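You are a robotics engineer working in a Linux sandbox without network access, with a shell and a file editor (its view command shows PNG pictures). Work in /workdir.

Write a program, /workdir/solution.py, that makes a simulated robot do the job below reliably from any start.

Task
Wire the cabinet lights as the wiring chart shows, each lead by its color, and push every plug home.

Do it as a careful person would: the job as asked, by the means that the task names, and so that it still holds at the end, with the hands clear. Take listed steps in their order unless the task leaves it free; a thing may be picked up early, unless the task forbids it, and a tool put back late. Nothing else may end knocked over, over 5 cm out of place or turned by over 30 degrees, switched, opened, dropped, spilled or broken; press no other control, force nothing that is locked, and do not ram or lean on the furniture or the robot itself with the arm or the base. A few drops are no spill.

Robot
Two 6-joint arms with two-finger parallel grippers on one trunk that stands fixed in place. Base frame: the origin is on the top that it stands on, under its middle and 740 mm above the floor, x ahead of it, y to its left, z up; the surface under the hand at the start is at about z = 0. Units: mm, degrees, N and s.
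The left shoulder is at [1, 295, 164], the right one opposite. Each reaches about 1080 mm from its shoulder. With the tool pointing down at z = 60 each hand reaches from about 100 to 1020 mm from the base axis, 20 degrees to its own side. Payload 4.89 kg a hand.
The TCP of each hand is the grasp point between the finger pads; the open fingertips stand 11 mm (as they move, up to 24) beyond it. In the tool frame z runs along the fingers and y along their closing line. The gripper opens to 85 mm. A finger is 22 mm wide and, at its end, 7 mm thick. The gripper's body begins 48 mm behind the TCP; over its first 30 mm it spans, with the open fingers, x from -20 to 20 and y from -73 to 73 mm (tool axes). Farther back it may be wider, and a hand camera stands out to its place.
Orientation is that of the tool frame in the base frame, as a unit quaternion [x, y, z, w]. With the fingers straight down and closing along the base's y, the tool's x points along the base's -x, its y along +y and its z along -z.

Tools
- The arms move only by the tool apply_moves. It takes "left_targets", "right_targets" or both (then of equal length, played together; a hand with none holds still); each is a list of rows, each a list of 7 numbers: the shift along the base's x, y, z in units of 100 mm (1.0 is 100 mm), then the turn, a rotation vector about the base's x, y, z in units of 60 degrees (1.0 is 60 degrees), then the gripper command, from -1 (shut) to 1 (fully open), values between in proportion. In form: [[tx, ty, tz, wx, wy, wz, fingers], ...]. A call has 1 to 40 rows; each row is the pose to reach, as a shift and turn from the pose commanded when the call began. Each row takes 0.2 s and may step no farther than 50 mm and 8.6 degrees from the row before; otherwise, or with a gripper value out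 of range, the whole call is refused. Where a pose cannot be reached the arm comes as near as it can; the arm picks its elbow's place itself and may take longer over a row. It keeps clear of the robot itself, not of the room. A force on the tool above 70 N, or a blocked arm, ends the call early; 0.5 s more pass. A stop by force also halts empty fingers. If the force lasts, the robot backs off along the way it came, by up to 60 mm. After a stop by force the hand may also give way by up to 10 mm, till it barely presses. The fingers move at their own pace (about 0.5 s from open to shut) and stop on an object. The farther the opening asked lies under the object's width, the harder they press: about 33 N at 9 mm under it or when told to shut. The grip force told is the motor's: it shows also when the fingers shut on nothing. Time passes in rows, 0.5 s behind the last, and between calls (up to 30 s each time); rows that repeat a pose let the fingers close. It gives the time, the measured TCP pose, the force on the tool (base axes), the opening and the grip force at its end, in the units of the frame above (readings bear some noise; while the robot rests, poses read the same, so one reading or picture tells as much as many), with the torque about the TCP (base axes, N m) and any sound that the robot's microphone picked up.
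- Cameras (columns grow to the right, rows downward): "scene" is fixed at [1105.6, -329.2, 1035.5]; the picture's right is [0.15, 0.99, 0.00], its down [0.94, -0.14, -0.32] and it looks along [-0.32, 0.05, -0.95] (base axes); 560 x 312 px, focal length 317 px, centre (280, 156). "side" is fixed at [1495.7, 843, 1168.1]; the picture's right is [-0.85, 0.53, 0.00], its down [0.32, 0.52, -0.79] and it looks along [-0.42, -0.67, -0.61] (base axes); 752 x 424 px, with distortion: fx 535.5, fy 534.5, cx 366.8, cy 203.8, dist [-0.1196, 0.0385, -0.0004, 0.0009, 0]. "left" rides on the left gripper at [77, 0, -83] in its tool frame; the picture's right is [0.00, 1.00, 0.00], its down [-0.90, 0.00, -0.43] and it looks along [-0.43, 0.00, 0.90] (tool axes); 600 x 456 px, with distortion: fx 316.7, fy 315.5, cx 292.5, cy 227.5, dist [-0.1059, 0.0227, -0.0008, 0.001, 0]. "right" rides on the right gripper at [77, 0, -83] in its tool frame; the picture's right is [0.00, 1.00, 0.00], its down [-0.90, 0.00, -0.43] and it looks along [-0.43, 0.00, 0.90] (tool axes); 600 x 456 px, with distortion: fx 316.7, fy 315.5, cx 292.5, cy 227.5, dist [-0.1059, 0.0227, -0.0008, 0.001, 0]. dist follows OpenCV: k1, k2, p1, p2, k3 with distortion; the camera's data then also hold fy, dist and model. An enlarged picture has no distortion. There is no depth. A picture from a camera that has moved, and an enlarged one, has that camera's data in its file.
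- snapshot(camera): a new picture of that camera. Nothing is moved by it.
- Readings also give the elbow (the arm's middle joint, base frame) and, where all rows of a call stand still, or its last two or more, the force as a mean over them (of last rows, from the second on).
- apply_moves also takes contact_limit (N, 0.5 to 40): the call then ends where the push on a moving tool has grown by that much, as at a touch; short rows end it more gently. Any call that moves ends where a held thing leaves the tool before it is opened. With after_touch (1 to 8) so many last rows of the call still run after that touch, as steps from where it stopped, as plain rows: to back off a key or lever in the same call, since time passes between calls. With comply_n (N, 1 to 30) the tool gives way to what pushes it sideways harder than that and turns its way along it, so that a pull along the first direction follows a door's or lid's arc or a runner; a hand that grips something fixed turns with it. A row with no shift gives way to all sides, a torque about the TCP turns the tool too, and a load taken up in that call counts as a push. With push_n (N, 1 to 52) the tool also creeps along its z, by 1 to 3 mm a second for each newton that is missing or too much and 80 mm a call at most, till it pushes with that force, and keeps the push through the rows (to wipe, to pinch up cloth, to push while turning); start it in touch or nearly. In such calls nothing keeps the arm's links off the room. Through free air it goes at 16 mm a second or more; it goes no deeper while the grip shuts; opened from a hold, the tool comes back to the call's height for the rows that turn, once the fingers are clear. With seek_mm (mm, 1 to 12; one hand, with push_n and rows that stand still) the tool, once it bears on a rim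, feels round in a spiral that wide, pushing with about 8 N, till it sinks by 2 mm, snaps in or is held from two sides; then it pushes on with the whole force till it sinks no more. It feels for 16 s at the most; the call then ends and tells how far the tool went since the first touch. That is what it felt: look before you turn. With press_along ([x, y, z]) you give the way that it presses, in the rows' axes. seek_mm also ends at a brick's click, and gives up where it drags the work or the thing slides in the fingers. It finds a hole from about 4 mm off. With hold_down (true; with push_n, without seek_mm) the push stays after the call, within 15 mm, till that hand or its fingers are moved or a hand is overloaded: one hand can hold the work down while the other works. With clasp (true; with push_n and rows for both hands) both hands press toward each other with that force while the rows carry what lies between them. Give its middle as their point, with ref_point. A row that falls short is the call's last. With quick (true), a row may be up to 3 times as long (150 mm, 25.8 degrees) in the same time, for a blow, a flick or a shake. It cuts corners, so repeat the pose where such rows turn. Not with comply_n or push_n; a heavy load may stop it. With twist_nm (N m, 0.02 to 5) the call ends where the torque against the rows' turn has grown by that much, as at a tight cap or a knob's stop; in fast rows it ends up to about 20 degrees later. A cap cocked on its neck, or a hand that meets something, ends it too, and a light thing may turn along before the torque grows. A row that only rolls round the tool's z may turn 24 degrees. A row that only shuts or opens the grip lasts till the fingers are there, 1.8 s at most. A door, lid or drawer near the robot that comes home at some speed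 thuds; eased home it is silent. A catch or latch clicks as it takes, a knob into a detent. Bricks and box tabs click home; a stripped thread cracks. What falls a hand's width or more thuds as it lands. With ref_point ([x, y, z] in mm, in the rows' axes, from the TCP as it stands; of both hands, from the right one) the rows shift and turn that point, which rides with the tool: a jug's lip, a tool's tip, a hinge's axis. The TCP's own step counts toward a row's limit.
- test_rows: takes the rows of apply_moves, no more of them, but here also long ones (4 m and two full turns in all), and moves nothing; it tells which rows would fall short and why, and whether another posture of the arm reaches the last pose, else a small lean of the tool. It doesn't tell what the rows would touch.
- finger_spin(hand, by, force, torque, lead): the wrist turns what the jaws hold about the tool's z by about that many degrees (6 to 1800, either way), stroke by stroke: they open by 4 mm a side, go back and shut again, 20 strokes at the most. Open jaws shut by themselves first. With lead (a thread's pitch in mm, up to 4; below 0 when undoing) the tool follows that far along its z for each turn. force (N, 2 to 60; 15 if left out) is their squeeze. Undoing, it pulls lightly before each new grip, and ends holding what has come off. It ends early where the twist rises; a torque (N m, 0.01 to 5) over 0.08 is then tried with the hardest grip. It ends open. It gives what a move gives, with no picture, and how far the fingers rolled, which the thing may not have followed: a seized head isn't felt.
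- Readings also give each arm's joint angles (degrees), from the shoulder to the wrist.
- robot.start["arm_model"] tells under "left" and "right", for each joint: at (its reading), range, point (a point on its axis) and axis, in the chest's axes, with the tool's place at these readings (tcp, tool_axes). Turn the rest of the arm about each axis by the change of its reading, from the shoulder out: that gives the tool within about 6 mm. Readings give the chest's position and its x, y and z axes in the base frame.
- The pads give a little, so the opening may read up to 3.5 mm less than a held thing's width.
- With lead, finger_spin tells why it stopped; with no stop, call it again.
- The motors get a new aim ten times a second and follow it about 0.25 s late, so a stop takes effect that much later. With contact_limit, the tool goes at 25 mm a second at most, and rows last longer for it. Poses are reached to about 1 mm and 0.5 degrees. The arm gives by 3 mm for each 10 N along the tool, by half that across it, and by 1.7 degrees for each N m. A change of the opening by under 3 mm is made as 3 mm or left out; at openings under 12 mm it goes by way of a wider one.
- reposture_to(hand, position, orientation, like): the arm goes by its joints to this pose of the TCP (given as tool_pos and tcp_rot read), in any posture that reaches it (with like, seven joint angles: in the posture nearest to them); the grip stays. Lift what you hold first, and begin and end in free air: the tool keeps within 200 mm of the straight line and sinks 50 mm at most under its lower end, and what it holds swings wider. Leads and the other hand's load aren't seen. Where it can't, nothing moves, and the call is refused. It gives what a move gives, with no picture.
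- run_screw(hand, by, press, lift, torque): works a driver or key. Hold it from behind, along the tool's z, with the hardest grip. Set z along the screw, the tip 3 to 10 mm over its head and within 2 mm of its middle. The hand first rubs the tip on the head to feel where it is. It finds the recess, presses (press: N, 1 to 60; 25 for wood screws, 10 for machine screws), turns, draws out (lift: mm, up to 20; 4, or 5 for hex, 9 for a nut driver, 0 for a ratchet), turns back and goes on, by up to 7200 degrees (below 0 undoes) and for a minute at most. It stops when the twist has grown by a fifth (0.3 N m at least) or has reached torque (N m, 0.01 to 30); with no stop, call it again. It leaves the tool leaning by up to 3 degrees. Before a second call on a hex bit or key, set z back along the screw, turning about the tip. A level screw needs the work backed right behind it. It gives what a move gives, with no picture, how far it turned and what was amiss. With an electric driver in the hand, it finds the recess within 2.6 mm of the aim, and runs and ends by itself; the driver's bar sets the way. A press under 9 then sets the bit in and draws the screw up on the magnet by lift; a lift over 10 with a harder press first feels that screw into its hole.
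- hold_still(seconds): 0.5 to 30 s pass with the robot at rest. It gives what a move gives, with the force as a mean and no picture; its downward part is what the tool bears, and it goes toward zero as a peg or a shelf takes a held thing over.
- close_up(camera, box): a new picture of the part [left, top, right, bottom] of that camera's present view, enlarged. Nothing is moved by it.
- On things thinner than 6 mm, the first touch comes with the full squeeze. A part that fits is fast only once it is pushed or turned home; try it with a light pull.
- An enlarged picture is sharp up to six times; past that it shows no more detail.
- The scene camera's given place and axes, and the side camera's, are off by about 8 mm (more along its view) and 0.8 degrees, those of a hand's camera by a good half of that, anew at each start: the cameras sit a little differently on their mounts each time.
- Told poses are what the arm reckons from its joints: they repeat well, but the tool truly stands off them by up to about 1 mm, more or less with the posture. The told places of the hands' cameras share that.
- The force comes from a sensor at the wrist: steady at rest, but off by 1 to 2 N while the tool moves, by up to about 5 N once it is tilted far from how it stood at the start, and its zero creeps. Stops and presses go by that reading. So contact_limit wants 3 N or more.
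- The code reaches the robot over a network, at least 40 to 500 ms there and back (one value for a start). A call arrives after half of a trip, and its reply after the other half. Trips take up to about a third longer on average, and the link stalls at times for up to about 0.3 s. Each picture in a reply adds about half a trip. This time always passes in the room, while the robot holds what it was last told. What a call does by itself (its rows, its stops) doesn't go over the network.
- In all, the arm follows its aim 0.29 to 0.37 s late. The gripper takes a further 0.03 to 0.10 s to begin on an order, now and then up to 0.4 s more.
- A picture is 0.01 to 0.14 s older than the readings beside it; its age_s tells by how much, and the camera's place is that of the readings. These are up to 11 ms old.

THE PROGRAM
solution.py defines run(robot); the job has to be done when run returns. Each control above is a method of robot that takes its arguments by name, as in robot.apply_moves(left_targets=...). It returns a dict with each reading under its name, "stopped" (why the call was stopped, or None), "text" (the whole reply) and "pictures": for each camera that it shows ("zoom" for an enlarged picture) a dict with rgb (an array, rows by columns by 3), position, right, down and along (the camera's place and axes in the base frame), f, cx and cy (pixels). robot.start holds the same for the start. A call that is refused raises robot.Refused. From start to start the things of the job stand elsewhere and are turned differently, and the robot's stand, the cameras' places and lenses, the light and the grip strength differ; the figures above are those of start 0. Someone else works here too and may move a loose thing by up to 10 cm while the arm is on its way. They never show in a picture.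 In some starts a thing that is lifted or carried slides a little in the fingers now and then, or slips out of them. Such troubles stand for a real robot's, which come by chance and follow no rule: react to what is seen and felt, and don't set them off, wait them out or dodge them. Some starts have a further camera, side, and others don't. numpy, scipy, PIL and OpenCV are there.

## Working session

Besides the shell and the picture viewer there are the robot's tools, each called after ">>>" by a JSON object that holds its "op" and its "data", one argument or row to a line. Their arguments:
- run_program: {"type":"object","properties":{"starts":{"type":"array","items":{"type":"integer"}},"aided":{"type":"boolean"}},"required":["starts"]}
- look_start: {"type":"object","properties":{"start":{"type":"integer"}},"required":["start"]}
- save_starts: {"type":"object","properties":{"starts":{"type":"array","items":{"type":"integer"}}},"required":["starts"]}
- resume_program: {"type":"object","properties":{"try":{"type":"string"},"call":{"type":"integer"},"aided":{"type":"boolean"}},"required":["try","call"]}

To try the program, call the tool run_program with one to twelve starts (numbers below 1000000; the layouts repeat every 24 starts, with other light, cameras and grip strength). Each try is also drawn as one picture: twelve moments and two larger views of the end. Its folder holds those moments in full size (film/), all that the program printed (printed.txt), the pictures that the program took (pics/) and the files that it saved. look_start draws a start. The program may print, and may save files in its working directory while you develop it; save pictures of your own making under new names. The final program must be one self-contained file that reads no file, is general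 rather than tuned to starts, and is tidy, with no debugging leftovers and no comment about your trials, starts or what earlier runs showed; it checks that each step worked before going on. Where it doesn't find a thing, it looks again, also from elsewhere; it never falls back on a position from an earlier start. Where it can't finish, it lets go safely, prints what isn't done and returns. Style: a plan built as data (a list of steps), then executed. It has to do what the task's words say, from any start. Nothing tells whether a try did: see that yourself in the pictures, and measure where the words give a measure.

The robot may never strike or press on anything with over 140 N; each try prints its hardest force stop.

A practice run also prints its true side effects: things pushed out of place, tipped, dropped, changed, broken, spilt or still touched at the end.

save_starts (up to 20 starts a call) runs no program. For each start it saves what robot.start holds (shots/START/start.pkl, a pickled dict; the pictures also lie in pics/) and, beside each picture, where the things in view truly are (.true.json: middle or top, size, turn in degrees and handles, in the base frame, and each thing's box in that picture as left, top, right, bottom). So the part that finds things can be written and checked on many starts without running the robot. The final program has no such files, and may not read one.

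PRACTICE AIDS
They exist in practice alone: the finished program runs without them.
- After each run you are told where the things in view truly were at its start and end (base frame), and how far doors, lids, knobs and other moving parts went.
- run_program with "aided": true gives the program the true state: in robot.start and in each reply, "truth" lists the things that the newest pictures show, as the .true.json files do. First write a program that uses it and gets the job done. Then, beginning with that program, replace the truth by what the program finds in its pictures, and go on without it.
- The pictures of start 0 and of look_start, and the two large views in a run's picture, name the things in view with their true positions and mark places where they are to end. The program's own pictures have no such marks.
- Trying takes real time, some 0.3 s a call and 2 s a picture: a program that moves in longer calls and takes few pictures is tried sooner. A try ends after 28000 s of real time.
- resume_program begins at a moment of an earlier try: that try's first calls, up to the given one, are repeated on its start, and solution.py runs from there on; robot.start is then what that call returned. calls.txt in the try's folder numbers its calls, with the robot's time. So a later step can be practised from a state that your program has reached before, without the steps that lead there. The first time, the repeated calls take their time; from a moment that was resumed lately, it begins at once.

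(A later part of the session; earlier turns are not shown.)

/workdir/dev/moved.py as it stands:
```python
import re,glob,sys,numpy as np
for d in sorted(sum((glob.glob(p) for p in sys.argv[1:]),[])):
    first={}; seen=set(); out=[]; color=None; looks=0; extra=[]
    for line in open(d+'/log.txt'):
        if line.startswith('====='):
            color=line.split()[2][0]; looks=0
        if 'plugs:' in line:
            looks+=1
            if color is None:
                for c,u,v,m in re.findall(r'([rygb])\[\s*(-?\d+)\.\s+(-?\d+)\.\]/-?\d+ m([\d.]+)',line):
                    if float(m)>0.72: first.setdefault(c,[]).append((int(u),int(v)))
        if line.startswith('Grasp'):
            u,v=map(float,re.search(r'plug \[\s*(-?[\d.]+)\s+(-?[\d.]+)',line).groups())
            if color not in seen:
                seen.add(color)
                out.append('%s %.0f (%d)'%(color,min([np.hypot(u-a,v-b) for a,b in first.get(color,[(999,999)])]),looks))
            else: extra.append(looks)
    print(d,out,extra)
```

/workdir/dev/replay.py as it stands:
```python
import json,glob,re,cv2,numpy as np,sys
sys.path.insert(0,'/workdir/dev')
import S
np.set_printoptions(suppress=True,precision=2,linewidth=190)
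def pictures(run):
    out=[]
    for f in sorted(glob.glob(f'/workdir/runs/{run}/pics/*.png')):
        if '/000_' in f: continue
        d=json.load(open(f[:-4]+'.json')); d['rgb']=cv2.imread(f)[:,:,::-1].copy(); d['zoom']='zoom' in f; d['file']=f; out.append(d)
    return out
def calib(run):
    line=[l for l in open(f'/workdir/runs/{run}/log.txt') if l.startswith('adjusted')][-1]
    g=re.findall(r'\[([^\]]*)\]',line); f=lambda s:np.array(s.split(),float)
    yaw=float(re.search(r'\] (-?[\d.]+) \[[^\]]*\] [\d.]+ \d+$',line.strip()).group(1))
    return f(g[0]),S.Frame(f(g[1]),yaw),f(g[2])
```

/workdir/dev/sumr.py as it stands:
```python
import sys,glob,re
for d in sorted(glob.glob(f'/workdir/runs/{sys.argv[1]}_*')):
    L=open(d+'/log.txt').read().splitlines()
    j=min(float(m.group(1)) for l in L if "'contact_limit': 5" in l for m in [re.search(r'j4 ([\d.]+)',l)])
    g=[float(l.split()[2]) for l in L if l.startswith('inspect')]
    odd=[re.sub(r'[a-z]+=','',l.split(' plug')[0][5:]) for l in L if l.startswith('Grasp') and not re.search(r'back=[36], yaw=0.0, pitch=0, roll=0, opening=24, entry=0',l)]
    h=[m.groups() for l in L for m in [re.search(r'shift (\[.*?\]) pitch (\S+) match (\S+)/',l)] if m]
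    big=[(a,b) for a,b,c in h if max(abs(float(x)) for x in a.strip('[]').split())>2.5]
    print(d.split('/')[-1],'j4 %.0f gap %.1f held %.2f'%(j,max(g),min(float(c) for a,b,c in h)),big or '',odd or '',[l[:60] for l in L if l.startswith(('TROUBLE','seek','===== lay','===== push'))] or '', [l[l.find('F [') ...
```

>>> {"op": "run_program", "data": {
  "starts": [228,229,230,231,232,233,234,235,236,237,238,239]
}}

```text
start 228: the program ran to its end; ended at 328 s after 123 calls; force stops 0; side effects: none; picture: runs/022_start228/film.png
truly, at the start (base frame, mm): red light lead middle [836.0, -777.0, 3.0]; red plug middle [718.0, -760.0, 7.0], turned 58.0 degrees; red plug middle [768.0, -678.0, 7.0], turned 58.0 degrees; yellow light lead middle [830.0, -545.0, 3.0]; yellow plug middle [711.0, -559.0, 7.0], turned 73.0 degrees; yellow plug middle [739.0, -467.0, 7.0], turned 73.0 degrees; blue light lead middle [939.0, -347.0, 3.0]; blue plug middle [823.0, -376.0, 7.0], turned 80.0 degrees; blue plug middle [839.0, -281.0, 7.0], turned 80.0 degrees; green light lead middle [911.0, -102.0, 3.0]; green plug middle [795.0, -133.0, 7.0], turned 81.0 degrees; green plug middle [810.0, -38.0, 7.0], turned 81.0 degrees; wiring chart middle [463.0, -512.0, 133.0], turned 89.0 degrees; contents label middle [660.0, 95.0, 75.0], turned 90.0 degrees; label feeder middle [634.0, 95.0, 38.0], turned 90.0 degrees
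truly, at the end (base frame, mm): red light lead middle [813.0, -679.0, 18.0]; red plug middle [705.0, -730.0, 36.0], turned 90.0 degrees; red plug middle [705.0, -632.0, 36.0], turned 90.0 degrees; yellow light lead middle [793.0, -464.0, 20.0]; yellow plug middle [705.0, -594.0, 36.0], turned 90.0 degrees; yellow plug middle [705.0, -335.0, 36.0], turned 89.0 degrees; blue light lead middle [811.0, -495.0, 17.0]; blue plug middle [704.0, -556.0, 36.0], turned 90.0 degrees; blue plug middle [704.0, -430.0, 36.0], turned 90.0 degrees; green light lead middle [788.0, -380.0, 22.0]; green plug middle [704.0, -518.0, 36.0], turned 90.0 degrees; green plug middle [705.0, -240.0, 36.0], turned 90.0 degrees; wiring chart middle [463.0, -512.0, 133.0], turned 89.0 degrees; shelf pin tub middle [755.0, 35.0, 17.0], turned 90.0 degrees; bumper box middle [830.0, 35.0, 10.0], turned 88.0 degrees; carton leaflet middle [476.0, 445.0, 133.0], turned 90.0 degrees
Plan: yellow lead into RANGE; yellow lead into 1; red lead into IN; red lead into SUPPLY; blue lead into 2; blue lead into SINK; green lead into 3; green lead into PANTRY
All plugs are home.
time 326.8 calls 123

start 229: the program ran to its end; ended at 295 s after 133 calls; force stops 0; side effects: none; picture: runs/022_start229/film.png
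truly, at the start (base frame, mm): red light lead middle [936.0, -522.0, 3.0]; red plug middle [821.0, -560.0, 7.0], turned 85.0 degrees; red plug middle [831.0, -464.0, 7.0], turned 85.0 degrees; yellow light lead middle [849.0, -433.0, 3.0]; yellow plug middle [750.0, -500.0, 7.0], turned 101.0 degrees; yellow plug middle [732.0, -406.0, 7.0], turned 101.0 degrees; blue light lead middle [876.0, -208.0, 3.0]; blue plug middle [787.0, -288.0, 7.0], turned 108.0 degrees; blue plug middle [757.0, -197.0, 7.0], turned 108.0 degrees; green light lead middle [857.0, -80.0, 3.0]; green plug middle [757.0, -145.0, 7.0], turned 99.0 degrees; green plug middle [741.0, -50.0, 7.0], turned 99.0 degrees; wiring chart middle [479.0, -458.0, 133.0], turned 93.0 degrees; contents label middle [660.0, 145.0, 75.0], turned 90.0 degrees; label feeder middle [634.0, 145.0, 38.0], turned 90.0 degrees; shelf pin tub middle [755.0, 85.0, 17.0], turned 90.0 degrees
truly, at the end (base frame, mm): red light lead middle [813.0, -632.0, 18.0]; red plug middle [705.0, -680.0, 36.0], turned 90.0 degrees; red plug middle [705.0, -582.0, 36.0], turned 90.0 degrees; yellow light lead middle [792.0, -414.0, 17.0]; yellow plug middle [704.0, -544.0, 36.0], turned 90.0 degrees; yellow plug middle [704.0, -285.0, 36.0], turned 90.0 degrees; blue light lead middle [811.0, -443.0, 18.0]; blue plug middle [704.0, -506.0, 36.0], turned 90.0 degrees; blue plug middle [705.0, -380.0, 37.0], turned 90.0 degrees; green light lead middle [788.0, -330.0, 23.0]; green plug middle [704.0, -468.0, 36.0], turned 90.0 degrees; green plug middle [704.0, -190.0, 36.0], turned 90.0 degrees; wiring chart middle [479.0, -458.0, 133.0], turned 93.0 degrees; shelf pin tub middle [755.0, 85.0, 17.0], turned 90.0 degrees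; bumper box middle [830.0, 85.0, 10.0], turned 88.0 degrees; hinge box middle [905.0, 85.0, 20.0], turned 88.0 degrees
Plan: red lead into SUPPLY; red lead into IN; yellow lead into 1; blue lead into 2; yellow lead into RANGE; blue lead into SINK; green lead into 3; green lead into PANTRY
blue lead into SINK: the plug has to be gripped anew, in a better place
All plugs are home.
time 295.4 calls 133

start 230: the program ran to its end; ended at 290 s after 123 calls; force stops 0; side effects: none; picture: runs/022_start230/film.png
truly, at the start (base frame, mm): red light lead middle [860.0, -610.0, 3.0]; red plug middle [741.0, -623.0, 7.0], turned 73.0 degrees; red plug middle [769.0, -531.0, 7.0], turned 73.0 degrees; yellow light lead middle [843.0, -410.0, 3.0]; yellow plug middle [743.0, -467.0, 7.0], turned 101.0 degrees; yellow plug middle [725.0, -373.0, 7.0], turned 101.0 degrees; blue light lead middle [957.0, -338.0, 2.0]; blue plug middle [838.0, -354.0, 7.0], turned 74.0 degrees; blue plug middle [865.0, -261.0, 7.0], turned 74.0 degrees; green light lead middle [858.0, -182.0, 3.0]; green plug middle [740.0, -166.0, 7.0], turned 59.0 degrees; green plug middle [789.0, -84.0, 7.0], turned 59.0 degrees; wiring chart middle [450.0, -516.0, 133.0], turned 93.0 degrees; contents label middle [660.0, 145.0, 75.0], turned 90.0 degrees; label feeder middle [634.0, 145.0, 38.0], turned 90.0 degrees; shelf pin tub middle [755.0, 85.0, 17.0], turned 90.0 degrees
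truly, at the end (base frame, mm): red light lead middle [813.0, -632.0, 18.0]; red plug middle [705.0, -680.0, 36.0], turned 90.0 degrees; red plug middle [705.0, -582.0, 36.0], turned 90.0 degrees; yellow light lead middle [793.0, -416.0, 20.0]; yellow plug middle [704.0, -544.0, 36.0], turned 90.0 degrees; yellow plug middle [704.0, -285.0, 36.0], turned 90.0 degrees; blue light lead middle [811.0, -446.0, 16.0]; blue plug middle [704.0, -506.0, 36.0], turned 90.0 degrees; blue plug middle [704.0, -380.0, 36.0], turned 90.0 degrees; green light lead middle [788.0, -330.0, 23.0]; green plug middle [704.0, -468.0, 36.0], turned 90.0 degrees; green plug middle [704.0, -190.0, 36.0], turned 90.0 degrees; shelf pin tub middle [755.0, 85.0, 17.0], turned 90.0 degrees; bumper box middle [830.0, 85.0, 10.0], turned 88.0 degrees; hinge box middle [905.0, 85.0, 20.0], turned 88.0 degrees; wiring chart middle [450.0, -516.0, 133.0], turned 93.0 degrees
Plan: red lead into SUPPLY; red lead into IN; yellow lead into RANGE; yellow lead into 1; blue lead into 2; blue lead into SINK; green lead into 3; green lead into PANTRY
All plugs are home.
time 289.6 calls 123

start 231: the program ran to its end; ended at 285 s after 134 calls; force stops 0; side effects: none; picture: runs/022_start231/film.png
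truly, at the start (base frame, mm): red light lead middle [827.0, -727.0, 3.0]; red plug middle [719.0, -778.0, 7.0], turned 92.0 degrees; red plug middle [716.0, -682.0, 7.0], turned 92.0 degrees; yellow light lead middle [839.0, -580.0, 3.0]; yellow plug middle [719.0, -572.0, 7.0], turned 63.0 degrees; yellow plug middle [763.0, -487.0, 7.0], turned 63.0 degrees; blue light lead middle [892.0, -402.0, 3.0]; blue plug middle [774.0, -420.0, 7.0], turned 75.0 degrees; blue plug middle [798.0, -328.0, 7.0], turned 75.0 degrees; green light lead middle [715.0, -77.0, 3.0]; green plug middle [624.0, -156.0, 7.0], turned 107.0 degrees; green plug middle [596.0, -64.0, 7.0], turned 107.0 degrees; wiring chart middle [426.0, -555.0, 133.0], turned 100.0 degrees; contents label middle [660.0, 95.0, 75.0], turned 90.0 degrees; label feeder middle [634.0, 95.0, 38.0], turned 90.0 degrees; shelf pin tub middle [755.0, 35.0, 17.0], turned 90.0 degrees
truly, at the end (base frame, mm): red light lead middle [813.0, -679.0, 18.0]; red plug middle [705.0, -730.0, 36.0], turned 90.0 degrees; red plug middle [705.0, -632.0, 36.0], turned 90.0 degrees; yellow light lead middle [793.0, -465.0, 21.0]; yellow plug middle [705.0, -594.0, 36.0], turned 90.0 degrees; yellow plug middle [704.0, -335.0, 36.0], turned 90.0 degrees; blue light lead middle [811.0, -490.0, 17.0]; blue plug middle [704.0, -556.0, 36.0], turned 90.0 degrees; blue plug middle [704.0, -430.0, 36.0], turned 90.0 degrees; green light lead middle [789.0, -380.0, 24.0]; green plug middle [704.0, -518.0, 36.0], turned 90.0 degrees; green plug middle [704.0, -240.0, 36.0], turned 90.0 degrees; shelf pin tub middle [755.0, 35.0, 17.0], turned 90.0 degrees; bumper box middle [830.0, 35.0, 10.0], turned 88.0 degrees; carton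 leaflet middle [476.0, 445.0, 133.0], turned 90.0 degrees; hinge box middle [905.0, 35.0, 20.0], turned 88.0 degrees
Plan: yellow lead into 1; red lead into IN; red lead into SUPPLY; blue lead into 2; blue lead into SINK; yellow lead into RANGE; green lead into 3; green lead into PANTRY
green lead into 3: the plug has to be gripped anew, in a better place
All plugs are home.
time 284.7 calls 134

start 232: the program ran to its end; ended at 288 s after 122 calls; force stops 0; side effects: none; picture: runs/022_start232/film.png
truly, at the start (base frame, mm): red light lead middle [894.0, -611.0, 3.0]; red plug middle [781.0, -653.0, 7.0], turned 87.0 degrees; red plug middle [787.0, -557.0, 7.0], turned 87.0 degrees; yellow light lead middle [941.0, -413.0, 3.0]; yellow plug middle [851.0, -492.0, 7.0], turned 108.0 degrees; yellow plug middle [821.0, -401.0, 7.0], turned 108.0 degrees; blue light lead middle [901.0, -276.0, 3.0]; blue plug middle [781.0, -273.0, 7.0], turned 65.0 degrees; blue plug middle [822.0, -186.0, 7.0], turned 65.0 degrees; green light lead middle [793.0, 69.0, 3.0]; green plug middle [719.0, -12.0, 7.0], turned 123.0 degrees; green plug middle [666.0, 68.0, 7.0], turned 123.0 degrees; wiring chart middle [507.0, -423.0, 133.0], turned 100.0 degrees; contents label middle [710.0, 195.0, 75.0], turned 90.0 degrees; label feeder middle [684.0, 195.0, 38.0], turned 90.0 degrees; shelf pin tub middle [805.0, 135.0, 17.0], turned 90.0 degrees
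truly, at the end (base frame, mm): red light lead middle [863.0, -579.0, 18.0]; red plug middle [755.0, -630.0, 36.0], turned 90.0 degrees; red plug middle [754.0, -532.0, 36.0], turned 90.0 degrees; yellow light lead middle [843.0, -365.0, 21.0]; yellow plug middle [754.0, -494.0, 36.0], turned 90.0 degrees; yellow plug middle [754.0, -235.0, 36.0], turned 90.0 degrees; blue light lead middle [861.0, -390.0, 17.0]; blue plug middle [755.0, -456.0, 35.0], turned 90.0 degrees; blue plug middle [754.0, -330.0, 36.0], turned 90.0 degrees; green light lead middle [838.0, -283.0, 25.0]; green plug middle [755.0, -418.0, 36.0], turned 90.0 degrees; green plug middle [754.0, -140.0, 36.0], turned 90.0 degrees; wiring chart middle [507.0, -423.0, 133.0], turned 100.0 degrees; shelf pin tub middle [805.0, 135.0, 17.0], turned 90.0 degrees; bumper box middle [883.0, 138.0, 10.0], turned 90.0 degrees; hinge box middle [955.0, 135.0, 20.0], turned 88.0 degrees
Plan: yellow lead into 1; red lead into IN; red lead into SUPPLY; blue lead into 2; blue lead into SINK; yellow lead into RANGE; green lead into 3; green lead into PANTRY
All plugs are home.
time 287.3 calls 122

start 233: the program ran to its end; ended at 309 s after 121 calls; force stops 0; side effects: none; picture: runs/022_start233/film.png
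truly, at the start (base frame, mm): red light lead middle [973.0, -428.0, 3.0]; red plug middle [879.0, -498.0, 7.0], turned 98.0 degrees; red plug middle [853.0, -405.0, 7.0], turned 103.0 degrees; yellow light lead middle [972.0, -424.0, 6.0]; yellow plug middle [835.0, -448.0, 7.0], turned 82.0 degrees; yellow plug middle [898.0, -353.0, 11.0], turned 84.0 degrees; blue light lead middle [900.0, -297.0, 3.0]; blue plug middle [782.0, -277.0, 7.0], turned 57.0 degrees; blue plug middle [835.0, -197.0, 7.0], turned 57.0 degrees; green light lead middle [857.0, 35.0, 3.0]; green plug middle [752.0, -24.0, 7.0], turned 96.0 degrees; green plug middle [743.0, 72.0, 7.0], turned 96.0 degrees; wiring chart middle [490.0, -461.0, 133.0], turned 76.0 degrees; contents label middle [710.0, 195.0, 75.0], turned 90.0 degrees; label feeder middle [684.0, 195.0, 38.0], turned 90.0 degrees; shelf pin tub middle [805.0, 135.0, 17.0], turned 90.0 degrees
truly, at the end (base frame, mm): red light lead middle [849.0, -543.0, 19.0]; red plug middle [755.0, -630.0, 36.0], turned 90.0 degrees; red plug middle [754.0, -532.0, 36.0], turned 90.0 degrees; yellow light lead middle [840.0, -377.0, 25.0]; yellow plug middle [755.0, -494.0, 36.0], turned 90.0 degrees; yellow plug middle [754.0, -235.0, 36.0], turned 90.0 degrees; blue light lead middle [861.0, -393.0, 17.0]; blue plug middle [754.0, -456.0, 36.0], turned 90.0 degrees; blue plug middle [754.0, -330.0, 36.0], turned 90.0 degrees; green light lead middle [839.0, -280.0, 25.0]; green plug middle [754.0, -418.0, 36.0], turned 90.0 degrees; green plug middle [754.0, -140.0, 36.0], turned 90.0 degrees; shelf pin tub middle [805.0, 135.0, 17.0], turned 90.0 degrees; bumper box middle [880.0, 135.0, 10.0], turned 88.0 degrees; hinge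 box middle [955.0, 135.0, 20.0], turned 88.0 degrees; wiring chart middle [490.0, -461.0, 133.0], turned 76.0 degrees
Plan: red lead into SUPPLY; red lead into IN; yellow lead into 1; blue lead into 2; blue lead into SINK; yellow lead into RANGE; green lead into 3; green lead into PANTRY
All plugs are home.
time 308.6 calls 121

start 234: the program ran to its end; ended at 286 s after 121 calls; force stops 0; side effects: none; picture: runs/022_start234/film.png
truly, at the start (base frame, mm): red light lead middle [954.0, -641.0, 3.0]; red plug middle [835.0, -660.0, 7.0], turned 75.0 degrees; red plug middle [859.0, -567.0, 7.0], turned 75.0 degrees; yellow light lead middle [896.0, -499.0, 3.0]; yellow plug middle [784.0, -543.0, 7.0], turned 88.0 degrees; yellow plug middle [787.0, -447.0, 7.0], turned 88.0 degrees; blue light lead middle [969.0, -308.0, 3.0]; blue plug middle [861.0, -361.0, 7.0], turned 93.0 degrees; blue plug middle [857.0, -265.0, 7.0], turned 93.0 degrees; green light lead middle [961.0, -60.0, 3.0]; green plug middle [867.0, -135.0, 7.0], turned 105.0 degrees; green plug middle [843.0, -42.0, 7.0], turned 105.0 degrees; wiring chart middle [497.0, -460.0, 133.0], turned 77.0 degrees
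truly, at the end (base frame, mm): red light lead middle [863.0, -632.0, 18.0]; red plug middle [755.0, -680.0, 36.0], turned 90.0 degrees; red plug middle [754.0, -582.0, 36.0], turned 90.0 degrees; yellow light lead middle [843.0, -414.0, 20.0]; yellow plug middle [755.0, -544.0, 36.0], turned 91.0 degrees; yellow plug middle [754.0, -285.0, 36.0], turned 90.0 degrees; blue light lead middle [861.0, -444.0, 16.0]; blue plug middle [754.0, -506.0, 36.0], turned 90.0 degrees; blue plug middle [754.0, -380.0, 36.0], turned 90.0 degrees; green light lead middle [838.0, -330.0, 23.0]; green plug middle [754.0, -468.0, 36.0], turned 90.0 degrees; green plug middle [754.0, -190.0, 36.0], turned 90.0 degrees; shelf pin tub middle [805.0, 85.0, 17.0], turned 90.0 degrees; wiring chart middle [497.0, -460.0, 133.0], turned 77.0 degrees; bumper box middle [880.0, 85.0, 10.0], turned 88.0 degrees; hinge box middle [955.0, 85.0, 20.0], turned 88.0 degrees
Plan: yellow lead into RANGE; yellow lead into 1; red lead into SUPPLY; red lead into IN; blue lead into 2; blue lead into SINK; green lead into 3; green lead into PANTRY
All plugs are home.
time 285.2 calls 121

start 235: the program ran to its end; ended at 294 s after 122 calls; force stops 0; side effects: none; picture: runs/022_start235/film.png
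truly, at the start (base frame, mm): red light lead middle [961.0, -509.0, 3.0]; red plug middle [841.0, -514.0, 7.0], turned 69.0 degrees; red plug middle [876.0, -424.0, 7.0], turned 69.0 degrees; yellow light lead middle [891.0, -346.0, 3.0]; yellow plug middle [776.0, -379.0, 7.0], turned 82.0 degrees; yellow plug middle [788.0, -284.0, 7.0], turned 82.0 degrees; blue light lead middle [954.0, -160.0, 3.0]; blue plug middle [854.0, -226.0, 7.0], turned 100.0 degrees; blue plug middle [838.0, -131.0, 7.0], turned 100.0 degrees; green light lead middle [916.0, 72.0, 3.0]; green plug middle [830.0, -11.0, 7.0], turned 110.0 degrees; green plug middle [797.0, 79.0, 7.0], turned 110.0 degrees; wiring chart middle [490.0, -396.0, 133.0], turned 81.0 degrees; contents label middle [710.0, 245.0, 75.0], turned 90.0 degrees; label feeder middle [684.0, 245.0, 38.0], turned 90.0 degrees
truly, at the end (base frame, mm): red light lead middle [862.0, -532.0, 18.0]; red plug middle [754.0, -580.0, 36.0], turned 90.0 degrees; red plug middle [754.0, -482.0, 36.0], turned 90.0 degrees; yellow light lead middle [842.0, -315.0, 17.0]; yellow plug middle [754.0, -444.0, 36.0], turned 90.0 degrees; yellow plug middle [754.0, -185.0, 36.0], turned 90.0 degrees; blue light lead middle [861.0, -344.0, 16.0]; blue plug middle [755.0, -406.0, 35.0], turned 90.0 degrees; blue plug middle [754.0, -280.0, 36.0], turned 90.0 degrees; green light lead middle [838.0, -230.0, 23.0]; green plug middle [754.0, -368.0, 36.0], turned 90.0 degrees; green plug middle [754.0, -90.0, 36.0], turned 90.0 degrees; shelf pin tub middle [805.0, 185.0, 17.0], turned 90.0 degrees; bumper box middle [880.0, 185.0, 10.0], turned 88.0 degrees; hinge box middle [955.0, 185.0, 20.0], turned 88.0 degrees; wiring chart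 middle [490.0, -396.0, 133.0], turned 81.0 degrees
Plan: red lead into SUPPLY; red lead into IN; yellow lead into RANGE; yellow lead into 1; blue lead into 2; blue lead into SINK; green lead into 3; green lead into PANTRY
All plugs are home.
time 293.7 calls 122

start 236: the program ran to its end; ended at 274 s after 123 calls; force stops 0; side effects: none; picture: runs/022_start236/film.png
truly, at the start (base frame, mm): red light lead middle [858.0, -657.0, 3.0]; red plug middle [742.0, -687.0, 7.0], turned 81.0 degrees; red plug middle [757.0, -592.0, 7.0], turned 81.0 degrees; yellow light lead middle [851.0, -518.0, 3.0]; yellow plug middle [734.0, -544.0, 7.0], turned 79.0 degrees; yellow plug middle [752.0, -450.0, 7.0], turned 79.0 degrees; blue light lead middle [916.0, -338.0, 1.0]; blue plug middle [803.0, -380.0, 7.0], turned 87.0 degrees; blue plug middle [809.0, -284.0, 7.0], turned 87.0 degrees; green light lead middle [927.0, -174.0, 0.0]; green plug middle [823.0, -232.0, 7.0], turned 95.0 degrees; green plug middle [814.0, -136.0, 7.0], turned 95.0 degrees; contents label middle [610.0, 95.0, 75.0], turned 90.0 degrees; label feeder middle [584.0, 95.0, 38.0], turned 90.0 degrees; shelf pin tub middle [705.0, 35.0, 17.0], turned 90.0 degrees; touch-up paint jar middle [705.0, 145.0, 21.0], turned 90.0 degrees
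truly, at the end (base frame, mm): red light lead middle [762.0, -682.0, 18.0]; red plug middle [654.0, -730.0, 36.0], turned 90.0 degrees; red plug middle [654.0, -632.0, 36.0], turned 90.0 degrees; yellow light lead middle [743.0, -464.0, 19.0]; yellow plug middle [654.0, -594.0, 36.0], turned 91.0 degrees; yellow plug middle [654.0, -335.0, 36.0], turned 90.0 degrees; blue light lead middle [761.0, -496.0, 16.0]; blue plug middle [654.0, -556.0, 36.0], turned 90.0 degrees; blue plug middle [654.0, -430.0, 36.0], turned 90.0 degrees; green light lead middle [738.0, -380.0, 23.0]; green plug middle [654.0, -518.0, 36.0], turned 90.0 degrees; green plug middle [654.0, -240.0, 36.0], turned 90.0 degrees; shelf pin tub middle [705.0, 35.0, 17.0], turned 90.0 degrees; bumper box middle [780.0, 35.0, 10.0], turned 88.0 degrees; carton leaflet middle [434.0, 442.0, 133.0], turned 92.0 degrees; hinge box middle [855.0, 35.0, 20.0], turned 88.0 degrees
Plan: red lead into SUPPLY; red lead into IN; yellow lead into RANGE; yellow lead into 1; blue lead into 2; blue lead into SINK; green lead into 3; green lead into PANTRY
All plugs are home.
time 273.9 calls 123

start 237: the program ran to its end; ended at 266 s after 124 calls; force stops 0; side effects: none; picture: runs/022_start237/film.png
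truly, at the start (base frame, mm): red light lead middle [864.0, -578.0, 3.0]; red plug middle [776.0, -660.0, 7.0], turned 109.0 degrees; red plug middle [745.0, -569.0, 7.0], turned 109.0 degrees; yellow light lead middle [924.0, -541.0, 4.0]; yellow plug middle [821.0, -603.0, 7.0], turned 99.0 degrees; yellow plug middle [810.0, -508.0, 7.0], turned 98.0 degrees; blue light lead middle [831.0, -273.0, 3.0]; blue plug middle [713.0, -292.0, 7.0], turned 75.0 degrees; blue plug middle [737.0, -199.0, 7.0], turned 75.0 degrees; green light lead middle [984.0, -103.0, -1.0]; green plug middle [881.0, -164.0, 7.0], turned 97.0 degrees; green plug middle [870.0, -68.0, 7.0], turned 97.0 degrees; wiring chart middle [447.0, -457.0, 133.0], turned 82.0 degrees; contents label middle [660.0, 145.0, 75.0], turned 90.0 degrees; label feeder middle [634.0, 145.0, 38.0], turned 90.0 degrees
truly, at the end (base frame, mm): red light lead middle [813.0, -628.0, 17.0]; red plug middle [705.0, -680.0, 36.0], turned 90.0 degrees; red plug middle [705.0, -582.0, 35.0], turned 90.0 degrees; yellow light lead middle [793.0, -415.0, 22.0]; yellow plug middle [704.0, -544.0, 36.0], turned 90.0 degrees; yellow plug middle [704.0, -285.0, 36.0], turned 90.0 degrees; blue light lead middle [811.0, -440.0, 18.0]; blue plug middle [704.0, -506.0, 36.0], turned 90.0 degrees; blue plug middle [704.0, -380.0, 36.0], turned 90.0 degrees; green light lead middle [789.0, -330.0, 25.0]; green plug middle [704.0, -468.0, 36.0], turned 90.0 degrees; green plug middle [704.0, -190.0, 36.0], turned 90.0 degrees; wiring chart middle [447.0, -457.0, 133.0], turned 82.0 degrees; shelf pin tub middle [755.0, 85.0, 17.0], turned 90.0 degrees; bumper box middle [830.0, 85.0, 10.0], turned 88.0 degrees; hinge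 box middle [905.0, 85.0, 20.0], turned 88.0 degrees
Plan: red lead into IN; yellow lead into 1; red lead into SUPPLY; blue lead into 2; blue lead into SINK; yellow lead into RANGE; green lead into 3; green lead into PANTRY
All plugs are home.
time 266.3 calls 124

start 238: the program ran to its end; ended at 262 s after 122 calls; force stops 0; side effects: none; picture: runs/022_start238/film.png
truly, at the start (base frame, mm): red light lead middle [807.0, -640.0, 3.0]; red plug middle [690.0, -663.0, 7.0], turned 79.0 degrees; red plug middle [709.0, -569.0, 7.0], turned 77.0 degrees; yellow light lead middle [838.0, -537.0, 3.0]; yellow plug middle [720.0, -509.0, 7.0], turned 53.0 degrees; yellow plug middle [780.0, -433.0, 7.0], turned 52.0 degrees; blue light lead middle [785.0, -210.0, 3.0]; blue plug middle [692.0, -286.0, 7.0], turned 105.0 degrees; blue plug middle [667.0, -193.0, 7.0], turned 105.0 degrees; green light lead middle [720.0, -62.0, 3.0]; green plug middle [604.0, -90.0, 7.0], turned 80.0 degrees; green plug middle [620.0, 4.0, 7.0], turned 80.0 degrees; contents label middle [610.0, 145.0, 75.0], turned 90.0 degrees; wiring chart middle [419.0, -426.0, 133.0], turned 96.0 degrees; label feeder middle [584.0, 145.0, 38.0], turned 90.0 degrees; shelf pin tub middle [705.0, 85.0, 17.0], turned 90.0 degrees
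truly, at the end (base frame, mm): red light lead middle [762.0, -632.0, 18.0]; red plug middle [654.0, -680.0, 36.0], turned 90.0 degrees; red plug middle [654.0, -582.0, 36.0], turned 90.0 degrees; yellow light lead middle [743.0, -415.0, 21.0]; yellow plug middle [654.0, -544.0, 36.0], turned 90.0 degrees; yellow plug middle [654.0, -285.0, 36.0], turned 90.0 degrees; blue light lead middle [761.0, -440.0, 17.0]; blue plug middle [654.0, -506.0, 36.0], turned 90.0 degrees; blue plug middle [654.0, -380.0, 36.0], turned 90.0 degrees; green light lead middle [739.0, -330.0, 24.0]; green plug middle [654.0, -468.0, 35.0], turned 90.0 degrees; green plug middle [654.0, -190.0, 36.0], turned 90.0 degrees; wiring chart middle [419.0, -426.0, 133.0], turned 96.0 degrees; shelf pin tub middle [705.0, 85.0, 17.0], turned 90.0 degrees; bumper box middle [780.0, 85.0, 10.0], turned 88.0 degrees; hinge box middle [855.0, 85.0, 20.0], turned 88.0 degrees
Plan: red lead into SUPPLY; red lead into IN; yellow lead into 1; blue lead into 2; blue lead into SINK; yellow lead into RANGE; green lead into 3; green lead into PANTRY
All plugs are home.
time 262.2 calls 122

start 239: the program ran to its end; ended at 1206 s after 521 calls; force stops 0; side effects: none; picture: runs/022_start239/film.png
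truly, at the start (base frame, mm): red light lead middle [947.0, -653.0, 3.0]; red plug middle [833.0, -691.0, 7.0], turned 85.0 degrees; red plug middle [842.0, -595.0, 7.0], turned 85.0 degrees; yellow light lead middle [935.0, -359.0, 4.0]; yellow plug middle [852.0, -446.0, 7.0], turned 113.0 degrees; yellow plug middle [815.0, -358.0, 7.0], turned 113.0 degrees; blue light lead middle [969.0, -262.0, 4.0]; blue plug middle [857.0, -277.0, 7.0], turned 71.0 degrees; blue plug middle [869.0, -188.0, 7.0], turned 72.0 degrees; green light lead middle [964.0, -61.0, 3.0]; green plug middle [848.0, -30.0, 7.0], turned 51.0 degrees; green plug middle [908.0, 45.0, 7.0], turned 51.0 degrees; wiring chart middle [567.0, -496.0, 133.0], turned 90.0 degrees; contents label middle [760.0, 195.0, 75.0], turned 90.0 degrees; label feeder middle [734.0, 195.0, 38.0], turned 90.0 degrees; shelf pin tub middle [855.0, 135.0, 17.0], turned 90.0 degrees
truly, at the end (base frame, mm): red light lead middle [913.0, -579.0, 18.0]; red plug middle [805.0, -630.0, 36.0], turned 90.0 degrees; red plug middle [804.0, -532.0, 36.0], turned 90.0 degrees; yellow light lead middle [913.0, -471.0, 15.0]; yellow plug middle [805.0, -494.0, 35.0], turned 90.0 degrees; yellow plug middle [811.0, -486.0, 10.0], turned 110.0 degrees; blue light lead middle [911.0, -394.0, 16.0]; blue plug middle [805.0, -456.0, 35.0], turned 91.0 degrees; blue plug middle [804.0, -330.0, 36.0], turned 90.0 degrees; green light lead middle [888.0, -280.0, 22.0]; green plug middle [804.0, -417.0, 36.0], turned 91.0 degrees; green plug middle [804.0, -140.0, 36.0], turned 90.0 degrees; shelf pin tub middle [855.0, 135.0, 17.0], turned 90.0 degrees; bumper box middle [930.0, 135.0, 10.0], turned 88.0 degrees; hinge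 box middle [1005.0, 135.0, 20.0], turned 88.0 degrees; wiring chart middle [567.0, -496.0, 133.0], turned 90.0 degrees
Plan: yellow lead into 1; red lead into IN; red lead into SUPPLY; blue lead into 2; yellow lead into RANGE; blue lead into SINK; green lead into 3; green lead into PANTRY
yellow lead into RANGE: the fingers met something on the way down
yellow lead into RANGE: there is no way to grip the plug
yellow lead into RANGE: the plug isn't found
yellow lead into RANGE: there is no way to grip the plug
green lead into PANTRY: the plug has to be gripped anew, in a better place
yellow lead into RANGE: there is no way to grip the plug
yellow lead into RANGE: there is no way to grip the plug
yellow lead into RANGE: there is no way to grip the plug
yellow lead into RANGE: there is no way to grip the plug
yellow lead into RANGE: there is no way to grip the plug
yellow lead into RANGE: there is no way to grip the plug
yellow lead into RANGE: there is no way to grip the plug
yellow lead into RANGE: there is no way to grip the plug
Not done: yellow lead into RANGE
time 1205.7 calls 521
```

```bash
cd /workdir; python dev/sumr.py 022; python dev/moved.py 'runs/02[12]*' | cut -c1-120; cp solution.py keep/v022.py
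```

```text
022_start228 j4 65 gap -0.2 held 0.93  ['(6, 0.0, 8, 0, 24, 0, 2.0)', '(3, 0.0, 0, 0, 24, -20, 4.5)']  
022_start229 j4 68 gap -0.2 held 0.89  ['(6, 0.0, 0, -10, 19, 0, 2.0)'] ['TROUBLE the plug has to be gripped anew, in a better place'] 
022_start230 j4 59 gap -0.2 held 0.92  ['(3, 0.0, 0, 0, 24, -20, 4.5)']  
022_start231 j4 75 gap -0.2 held 0.94  ['(27, 0.0, 0, 0, 19, 0, 1.0)'] ['TROUBLE the plug has to be gripped anew, in a better place'] 
022_start232 j4 58 gap -0.1 held 0.87    
022_start233 j4 48 gap -0.4 held 0.95    
022_start234 j4 44 gap -0.3 held 0.93  ['(3, 0.0, 0, 0, 24, -20, 4.5)']  
022_start235 j4 39 gap -0.0 held 0.92  ['(3, 0.0, 0, 0, 24, 20, 4.5)']  
022_start236 j4 66 gap -0.1 held 0.96  ['(3, 0.0, 0, 0, 24, -20, 4.5)']  
022_start237 j4 43 gap 0.2 held 0.95  ['(3, 0.0, 8, 0, 24, 0, 2.0)']  
022_start238 j4 81 gap -0.4 held 0.94    
022_start239 j4 36 gap 0.7 held 0.87  ['(38, 0.0, 0, 0, 24, 0, 1.0)', '(3, 0.0, 0, 10, 24, 0, 2.0)'] ['TROUBLE the fingers met something on the way down', 'TROUBLE there is no way to grip the plug', "TROUBLE the plug isn't found", 'TROUBLE there is no way to grip the plug', 'TROUBLE the plug has to be gripped anew, in a better place', 'TROUBLE there is no way to grip the plug', 'TROUBLE there is no way to grip the plug', 'TROUBLE there is no way to grip the plug', 'TROUBLE there is no way to grip the plug', '===== push_again yellow lead into 1', 'TROUBLE there is no way to grip the plug', 'TROUBLE there is no way to grip the plug', 'TROUBLE there is no way to grip the plug', 'TROUBLE there is no way to grip the plug'] ['F [ 0.7 -0.2  0.6] ope', 'F [-0.1 -0.5 -0.5] ope']
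runs/021_start216 ['r 0 (1)', 'y 0 (1)', 'b 1 (1)', 'g 1 (1)'] [1, 1, 1, 3]
runs/021_start217 ['y 0 (1)', 'r 1 (1)', 'b 1 (1)', 'g 1 (1)'] [1, 1, 1, 2]
runs/021_start218 ['r 0 (1)', 'y 1 (1)', 'b 47 (2)', 'g 1 (1)'] [1, 1, 1, 2]
runs/021_start219 ['y 0 (1)', 'r 1 (1)', 'b 1 (1)', 'g 0 (1)'] [1, 1, 1, 2]
runs/021_start220 ['r 1 (1)', 'y 1 (1)', 'b 70 (2)', 'g 1 (1)'] [1, 1, 1, 1, 2]
runs/021_start221 ['r 0 (1)', 'y 1 (1)', 'b 1 (1)', 'g 1 (1)'] [1, 1, 1, 2]
runs/021_start222 ['y 1 (1)', 'r 1 (1)', 'b 0 (1)', 'g 1 (1)'] [1, 1, 1, 3]
runs/021_start223 ['r 1 (1)', 'y 0 (1)', 'b 1 (1)', 'g 1 (1)'] [1, 1, 1, 1, 2]
runs/021_start224 ['r 1 (1)', 'b 1 (1)', 'y 1 (1)', 'g 1 (1)'] [1, 1, 1, 1, 3]
runs/021_start225 ['r 0 (1)', 'y 1 (1)', 'b 2 (1)', 'g 0 (1)'] [1, 1, 1, 2]
runs/021_start226 ['y 1 (1)', 'r 0 (1)', 'b 0 (1)', 'g 0 (1)'] [1, 1, 1, 2]
runs/021_start227 ['r 1 (1)', 'y 1 (1)', 'b 1 (1)', 'g 195 (2)'] [1, 1, 1, 2]
runs/022_start228 ['y 1 (1)', 'r 1 (1)', 'b 26 (2)', 'g 1 (1)'] [1, 1, 1, 2]
runs/022_start229 ['r 1 (1)', 'y 0 (1)', 'b 1 (1)', 'g 1 (1)'] [1, 1, 2, 2, 2]
runs/022_start230 ['r 1 (1)', 'y 1 (1)', 'b 45 (2)', 'g 0 (1)'] [1, 1, 1, 2]
runs/022_start231 ['y 1 (1)', 'r 1 (1)', 'b 1 (1)', 'g 1 (1)'] [1, 1, 1, 2, 3]
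runs/022_start232 ['y 1 (1)', 'r 0 (1)', 'b 1 (1)', 'g 1 (1)'] [1, 1, 1, 3]
runs/022_start233 ['r 0 (1)', 'y 37 (2)', 'b 1 (1)', 'g 1 (1)'] [1, 1, 1, 2]
runs/022_start234 ['y 0 (1)', 'r 1 (1)', 'b 1 (1)', 'g 0 (1)'] [1, 1, 1, 2]
runs/022_start235 ['r 1 (1)', 'y 1 (1)', 'b 1 (1)', 'g 0 (1)'] [1, 1, 1, 2]
runs/022_start236 ['r 1 (1)', 'y 1 (1)', 'b 63 (2)', 'g 1 (1)'] [1, 1, 1, 2]
runs/022_start237 ['r 1 (1)', 'y 1 (1)', 'b 1 (1)', 'g 1 (1)'] [1, 2, 2, 2]
runs/022_start238 ['r 1 (1)', 'y 1 (1)', 'b 1 (1)', 'g 1 (1)'] [1, 2, 1, 2]
runs/022_start239 ['y 2 (1)', 'r 1 (1)', 'b 10 (1)', 'g 1 (1)'] [1, 22, 1, 2, 2]
```

```bash
cd /workdir; grep -v -E 'picture call|^  #' runs/022_start239/log.txt | cut -c1-200 | sed -n '7,50p'; python - <<'E'
import sys; sys.path.insert(0,'dev')
from replay import *
P=[p for p in pictures('022_start239') if not p['zoom']]
print([p['file'][-13:-10] for p in P[:20]])
ims=[P[k]['rgb'][:330] for k in (7,8,9,11,12,13,14,15,16)]
cv2.imwrite('dev/t.png',np.vstack([np.hstack(ims[k:k+3]) for k in (0,3,6)])[:,:,::-1])
E
```

```text
  plugs: y[ 23. 118.]/25 m0.86 | y[60. 30.]/26 m0.85 | b[ 66. 198.]/-18 m0.91 | b[ 79. 286.]/-17 m0.91 | g[ 58. 446.]/-40 m0.92 | g[118. 521.]/-39 m0.93
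  plugs: r[  41. -215.]/-4 m0.87 | r[  50. -120.]/-4 m0.88 | y[ 24. 119.]/21 m0.85 | y[61. 30.]/22 m0.82 | b[  29. -266.]/-88 m0.63 | b[ 67. 199.]/-20 m0.91 | b[ 79. 289.]/-19 m0.92
===== wire yellow lead into 1
  plugs: r[  50. -121.]/-5 m0.93 | y[ 23. 118.]/22 m0.89 | y[60. 28.]/23 m0.85 | b[ 66. 199.]/-19 m0.95 | b[ 79. 289.]/-18 m0.95
Grasp(back=3, yaw=0.0, pitch=0, roll=0, opening=24, entry=0, tips=2.0) plug [60.4  28.34  7.  ] 23.008815815715636
  held: nominal [ -3.   0. -19.] shift [-0.16  0.72  0.  ] pitch 0.0 match 0.870/0.877 true 
pressed 6 -0.62 {'snap'}
===== wire red lead into IN
  plugs: r[  41. -216.]/-5 m0.90 | r[  50. -121.]/-5 m0.88
Grasp(back=3, yaw=0.0, pitch=0, roll=0, opening=24, entry=0, tips=2.0) plug [  49.98 -120.63    7.  ] -5.191595674962834
  held: nominal [ -3.   0. -19.] shift [0.2  0.78 0.  ] pitch 0.0 match 0.964/0.974 true 
pressed 6 -1.12 {'snap'}
===== wire red lead into SUPPLY
  plugs: r[  40. -214.]/9 m0.86
Grasp(back=3, yaw=0.0, pitch=0, roll=0, opening=24, entry=0, tips=2.0) plug [  40.49 -214.25    7.  ] 9.24150979718129
  held: nominal [ -3.   0. -19.] shift [0.08 0.52 0.  ] pitch 0.0 match 0.967/0.978 true 
pressed 6 -0.88 {'snap'}
===== wire blue lead into 2
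  plugs: y[ 19. 116.]/24 m0.90 | b[ 73. 191.]/-40 m0.95 | b[ 79. 286.]/-27 m0.95
Grasp(back=3, yaw=0.0, pitch=0, roll=0, opening=24, entry=0, tips=2.0) plug [ 72.99 191.39   7.  ] -40.148180057108185
  held: nominal [ -3.  -0. -19.] shift [ 0.21  0.58 -0.  ] pitch 0.0 match 0.973/0.979 true 
pressed 6 -0.63 {'snap'}
===== wire yellow lead into RANGE
  plugs: b[102. 247.]/-50 m0.96
  plugs: b[  28. -267.]/-89 m0.63 | b[102. 248.]/-51 m0.92
  plugs: y[127. 629.]/-94 m0.63 | b[102. 246.]/-50 m0.91 | g[ 58. 445.]/-39 m0.92 | g[118. 521.]/-40 m0.93
  plugs: b[102. 246.]/-50 m0.93 | g[ 58. 446.]/-39 m0.95
  plugs: b[102. 247.]/-50 m0.94
  plugs: b[101. 245.]/-49 m0.89 | g[ 58. 445.]/-40 m0.94 | g[118. 520.]/-39 m0.94
  plugs: 
  plugs: y[127. 594.]/91 m0.63 | y[128. 627.]/-91 m0.64 | b[102. 245.]/-49 m0.84 | g[ 58. 445.]/-40 m0.91 | g[118. 520.]/-40 m0.91
  plugs: 
  plugs: y[18. -9.]/8 m0.95 | b[102. 247.]/-50 m0.96
  plugs: 
  plugs: b[  28. -267.]/-88 m0.63 | b[102. 248.]/-51 m0.91
  plugs: y[128. 630.]/-96 m0.65 | y[127. 594.]/101 m0.63 | b[102. 246.]/-50 m0.92 | g[ 58. 446.]/-40 m0.92 | g[118. 521.]/-39 m0.92
  plugs: b[102. 247.]/-50 m0.94
  plugs: 
  plugs: b[102. 246.]/-50 m0.93 | g[ 58. 446.]/-39 m0.95
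  plugs: y[128. 627.]/-90 m0.66 | b[101. 246.]/-49 m0.90 | g[ 58. 445.]/-40 m0.94 | g[118. 520.]/-39 m0.94
  plugs: 
  plugs: y[128. 627.]/-91 m0.64 | b[101. 245.]/-49 m0.86 | g[ 58. 445.]/-40 m0.91 | g[118. 520.]/-40 m0.91
  plugs: 
  plugs: y[18. -9.]/8 m0.97 | b[102. 247.]/-50 m0.96
['005', '007', '009', '012', '014', '016', '019', '022', '024', '039', '054', '069', '084', '086', '089', '091', '093', '096', '098', '101']
```

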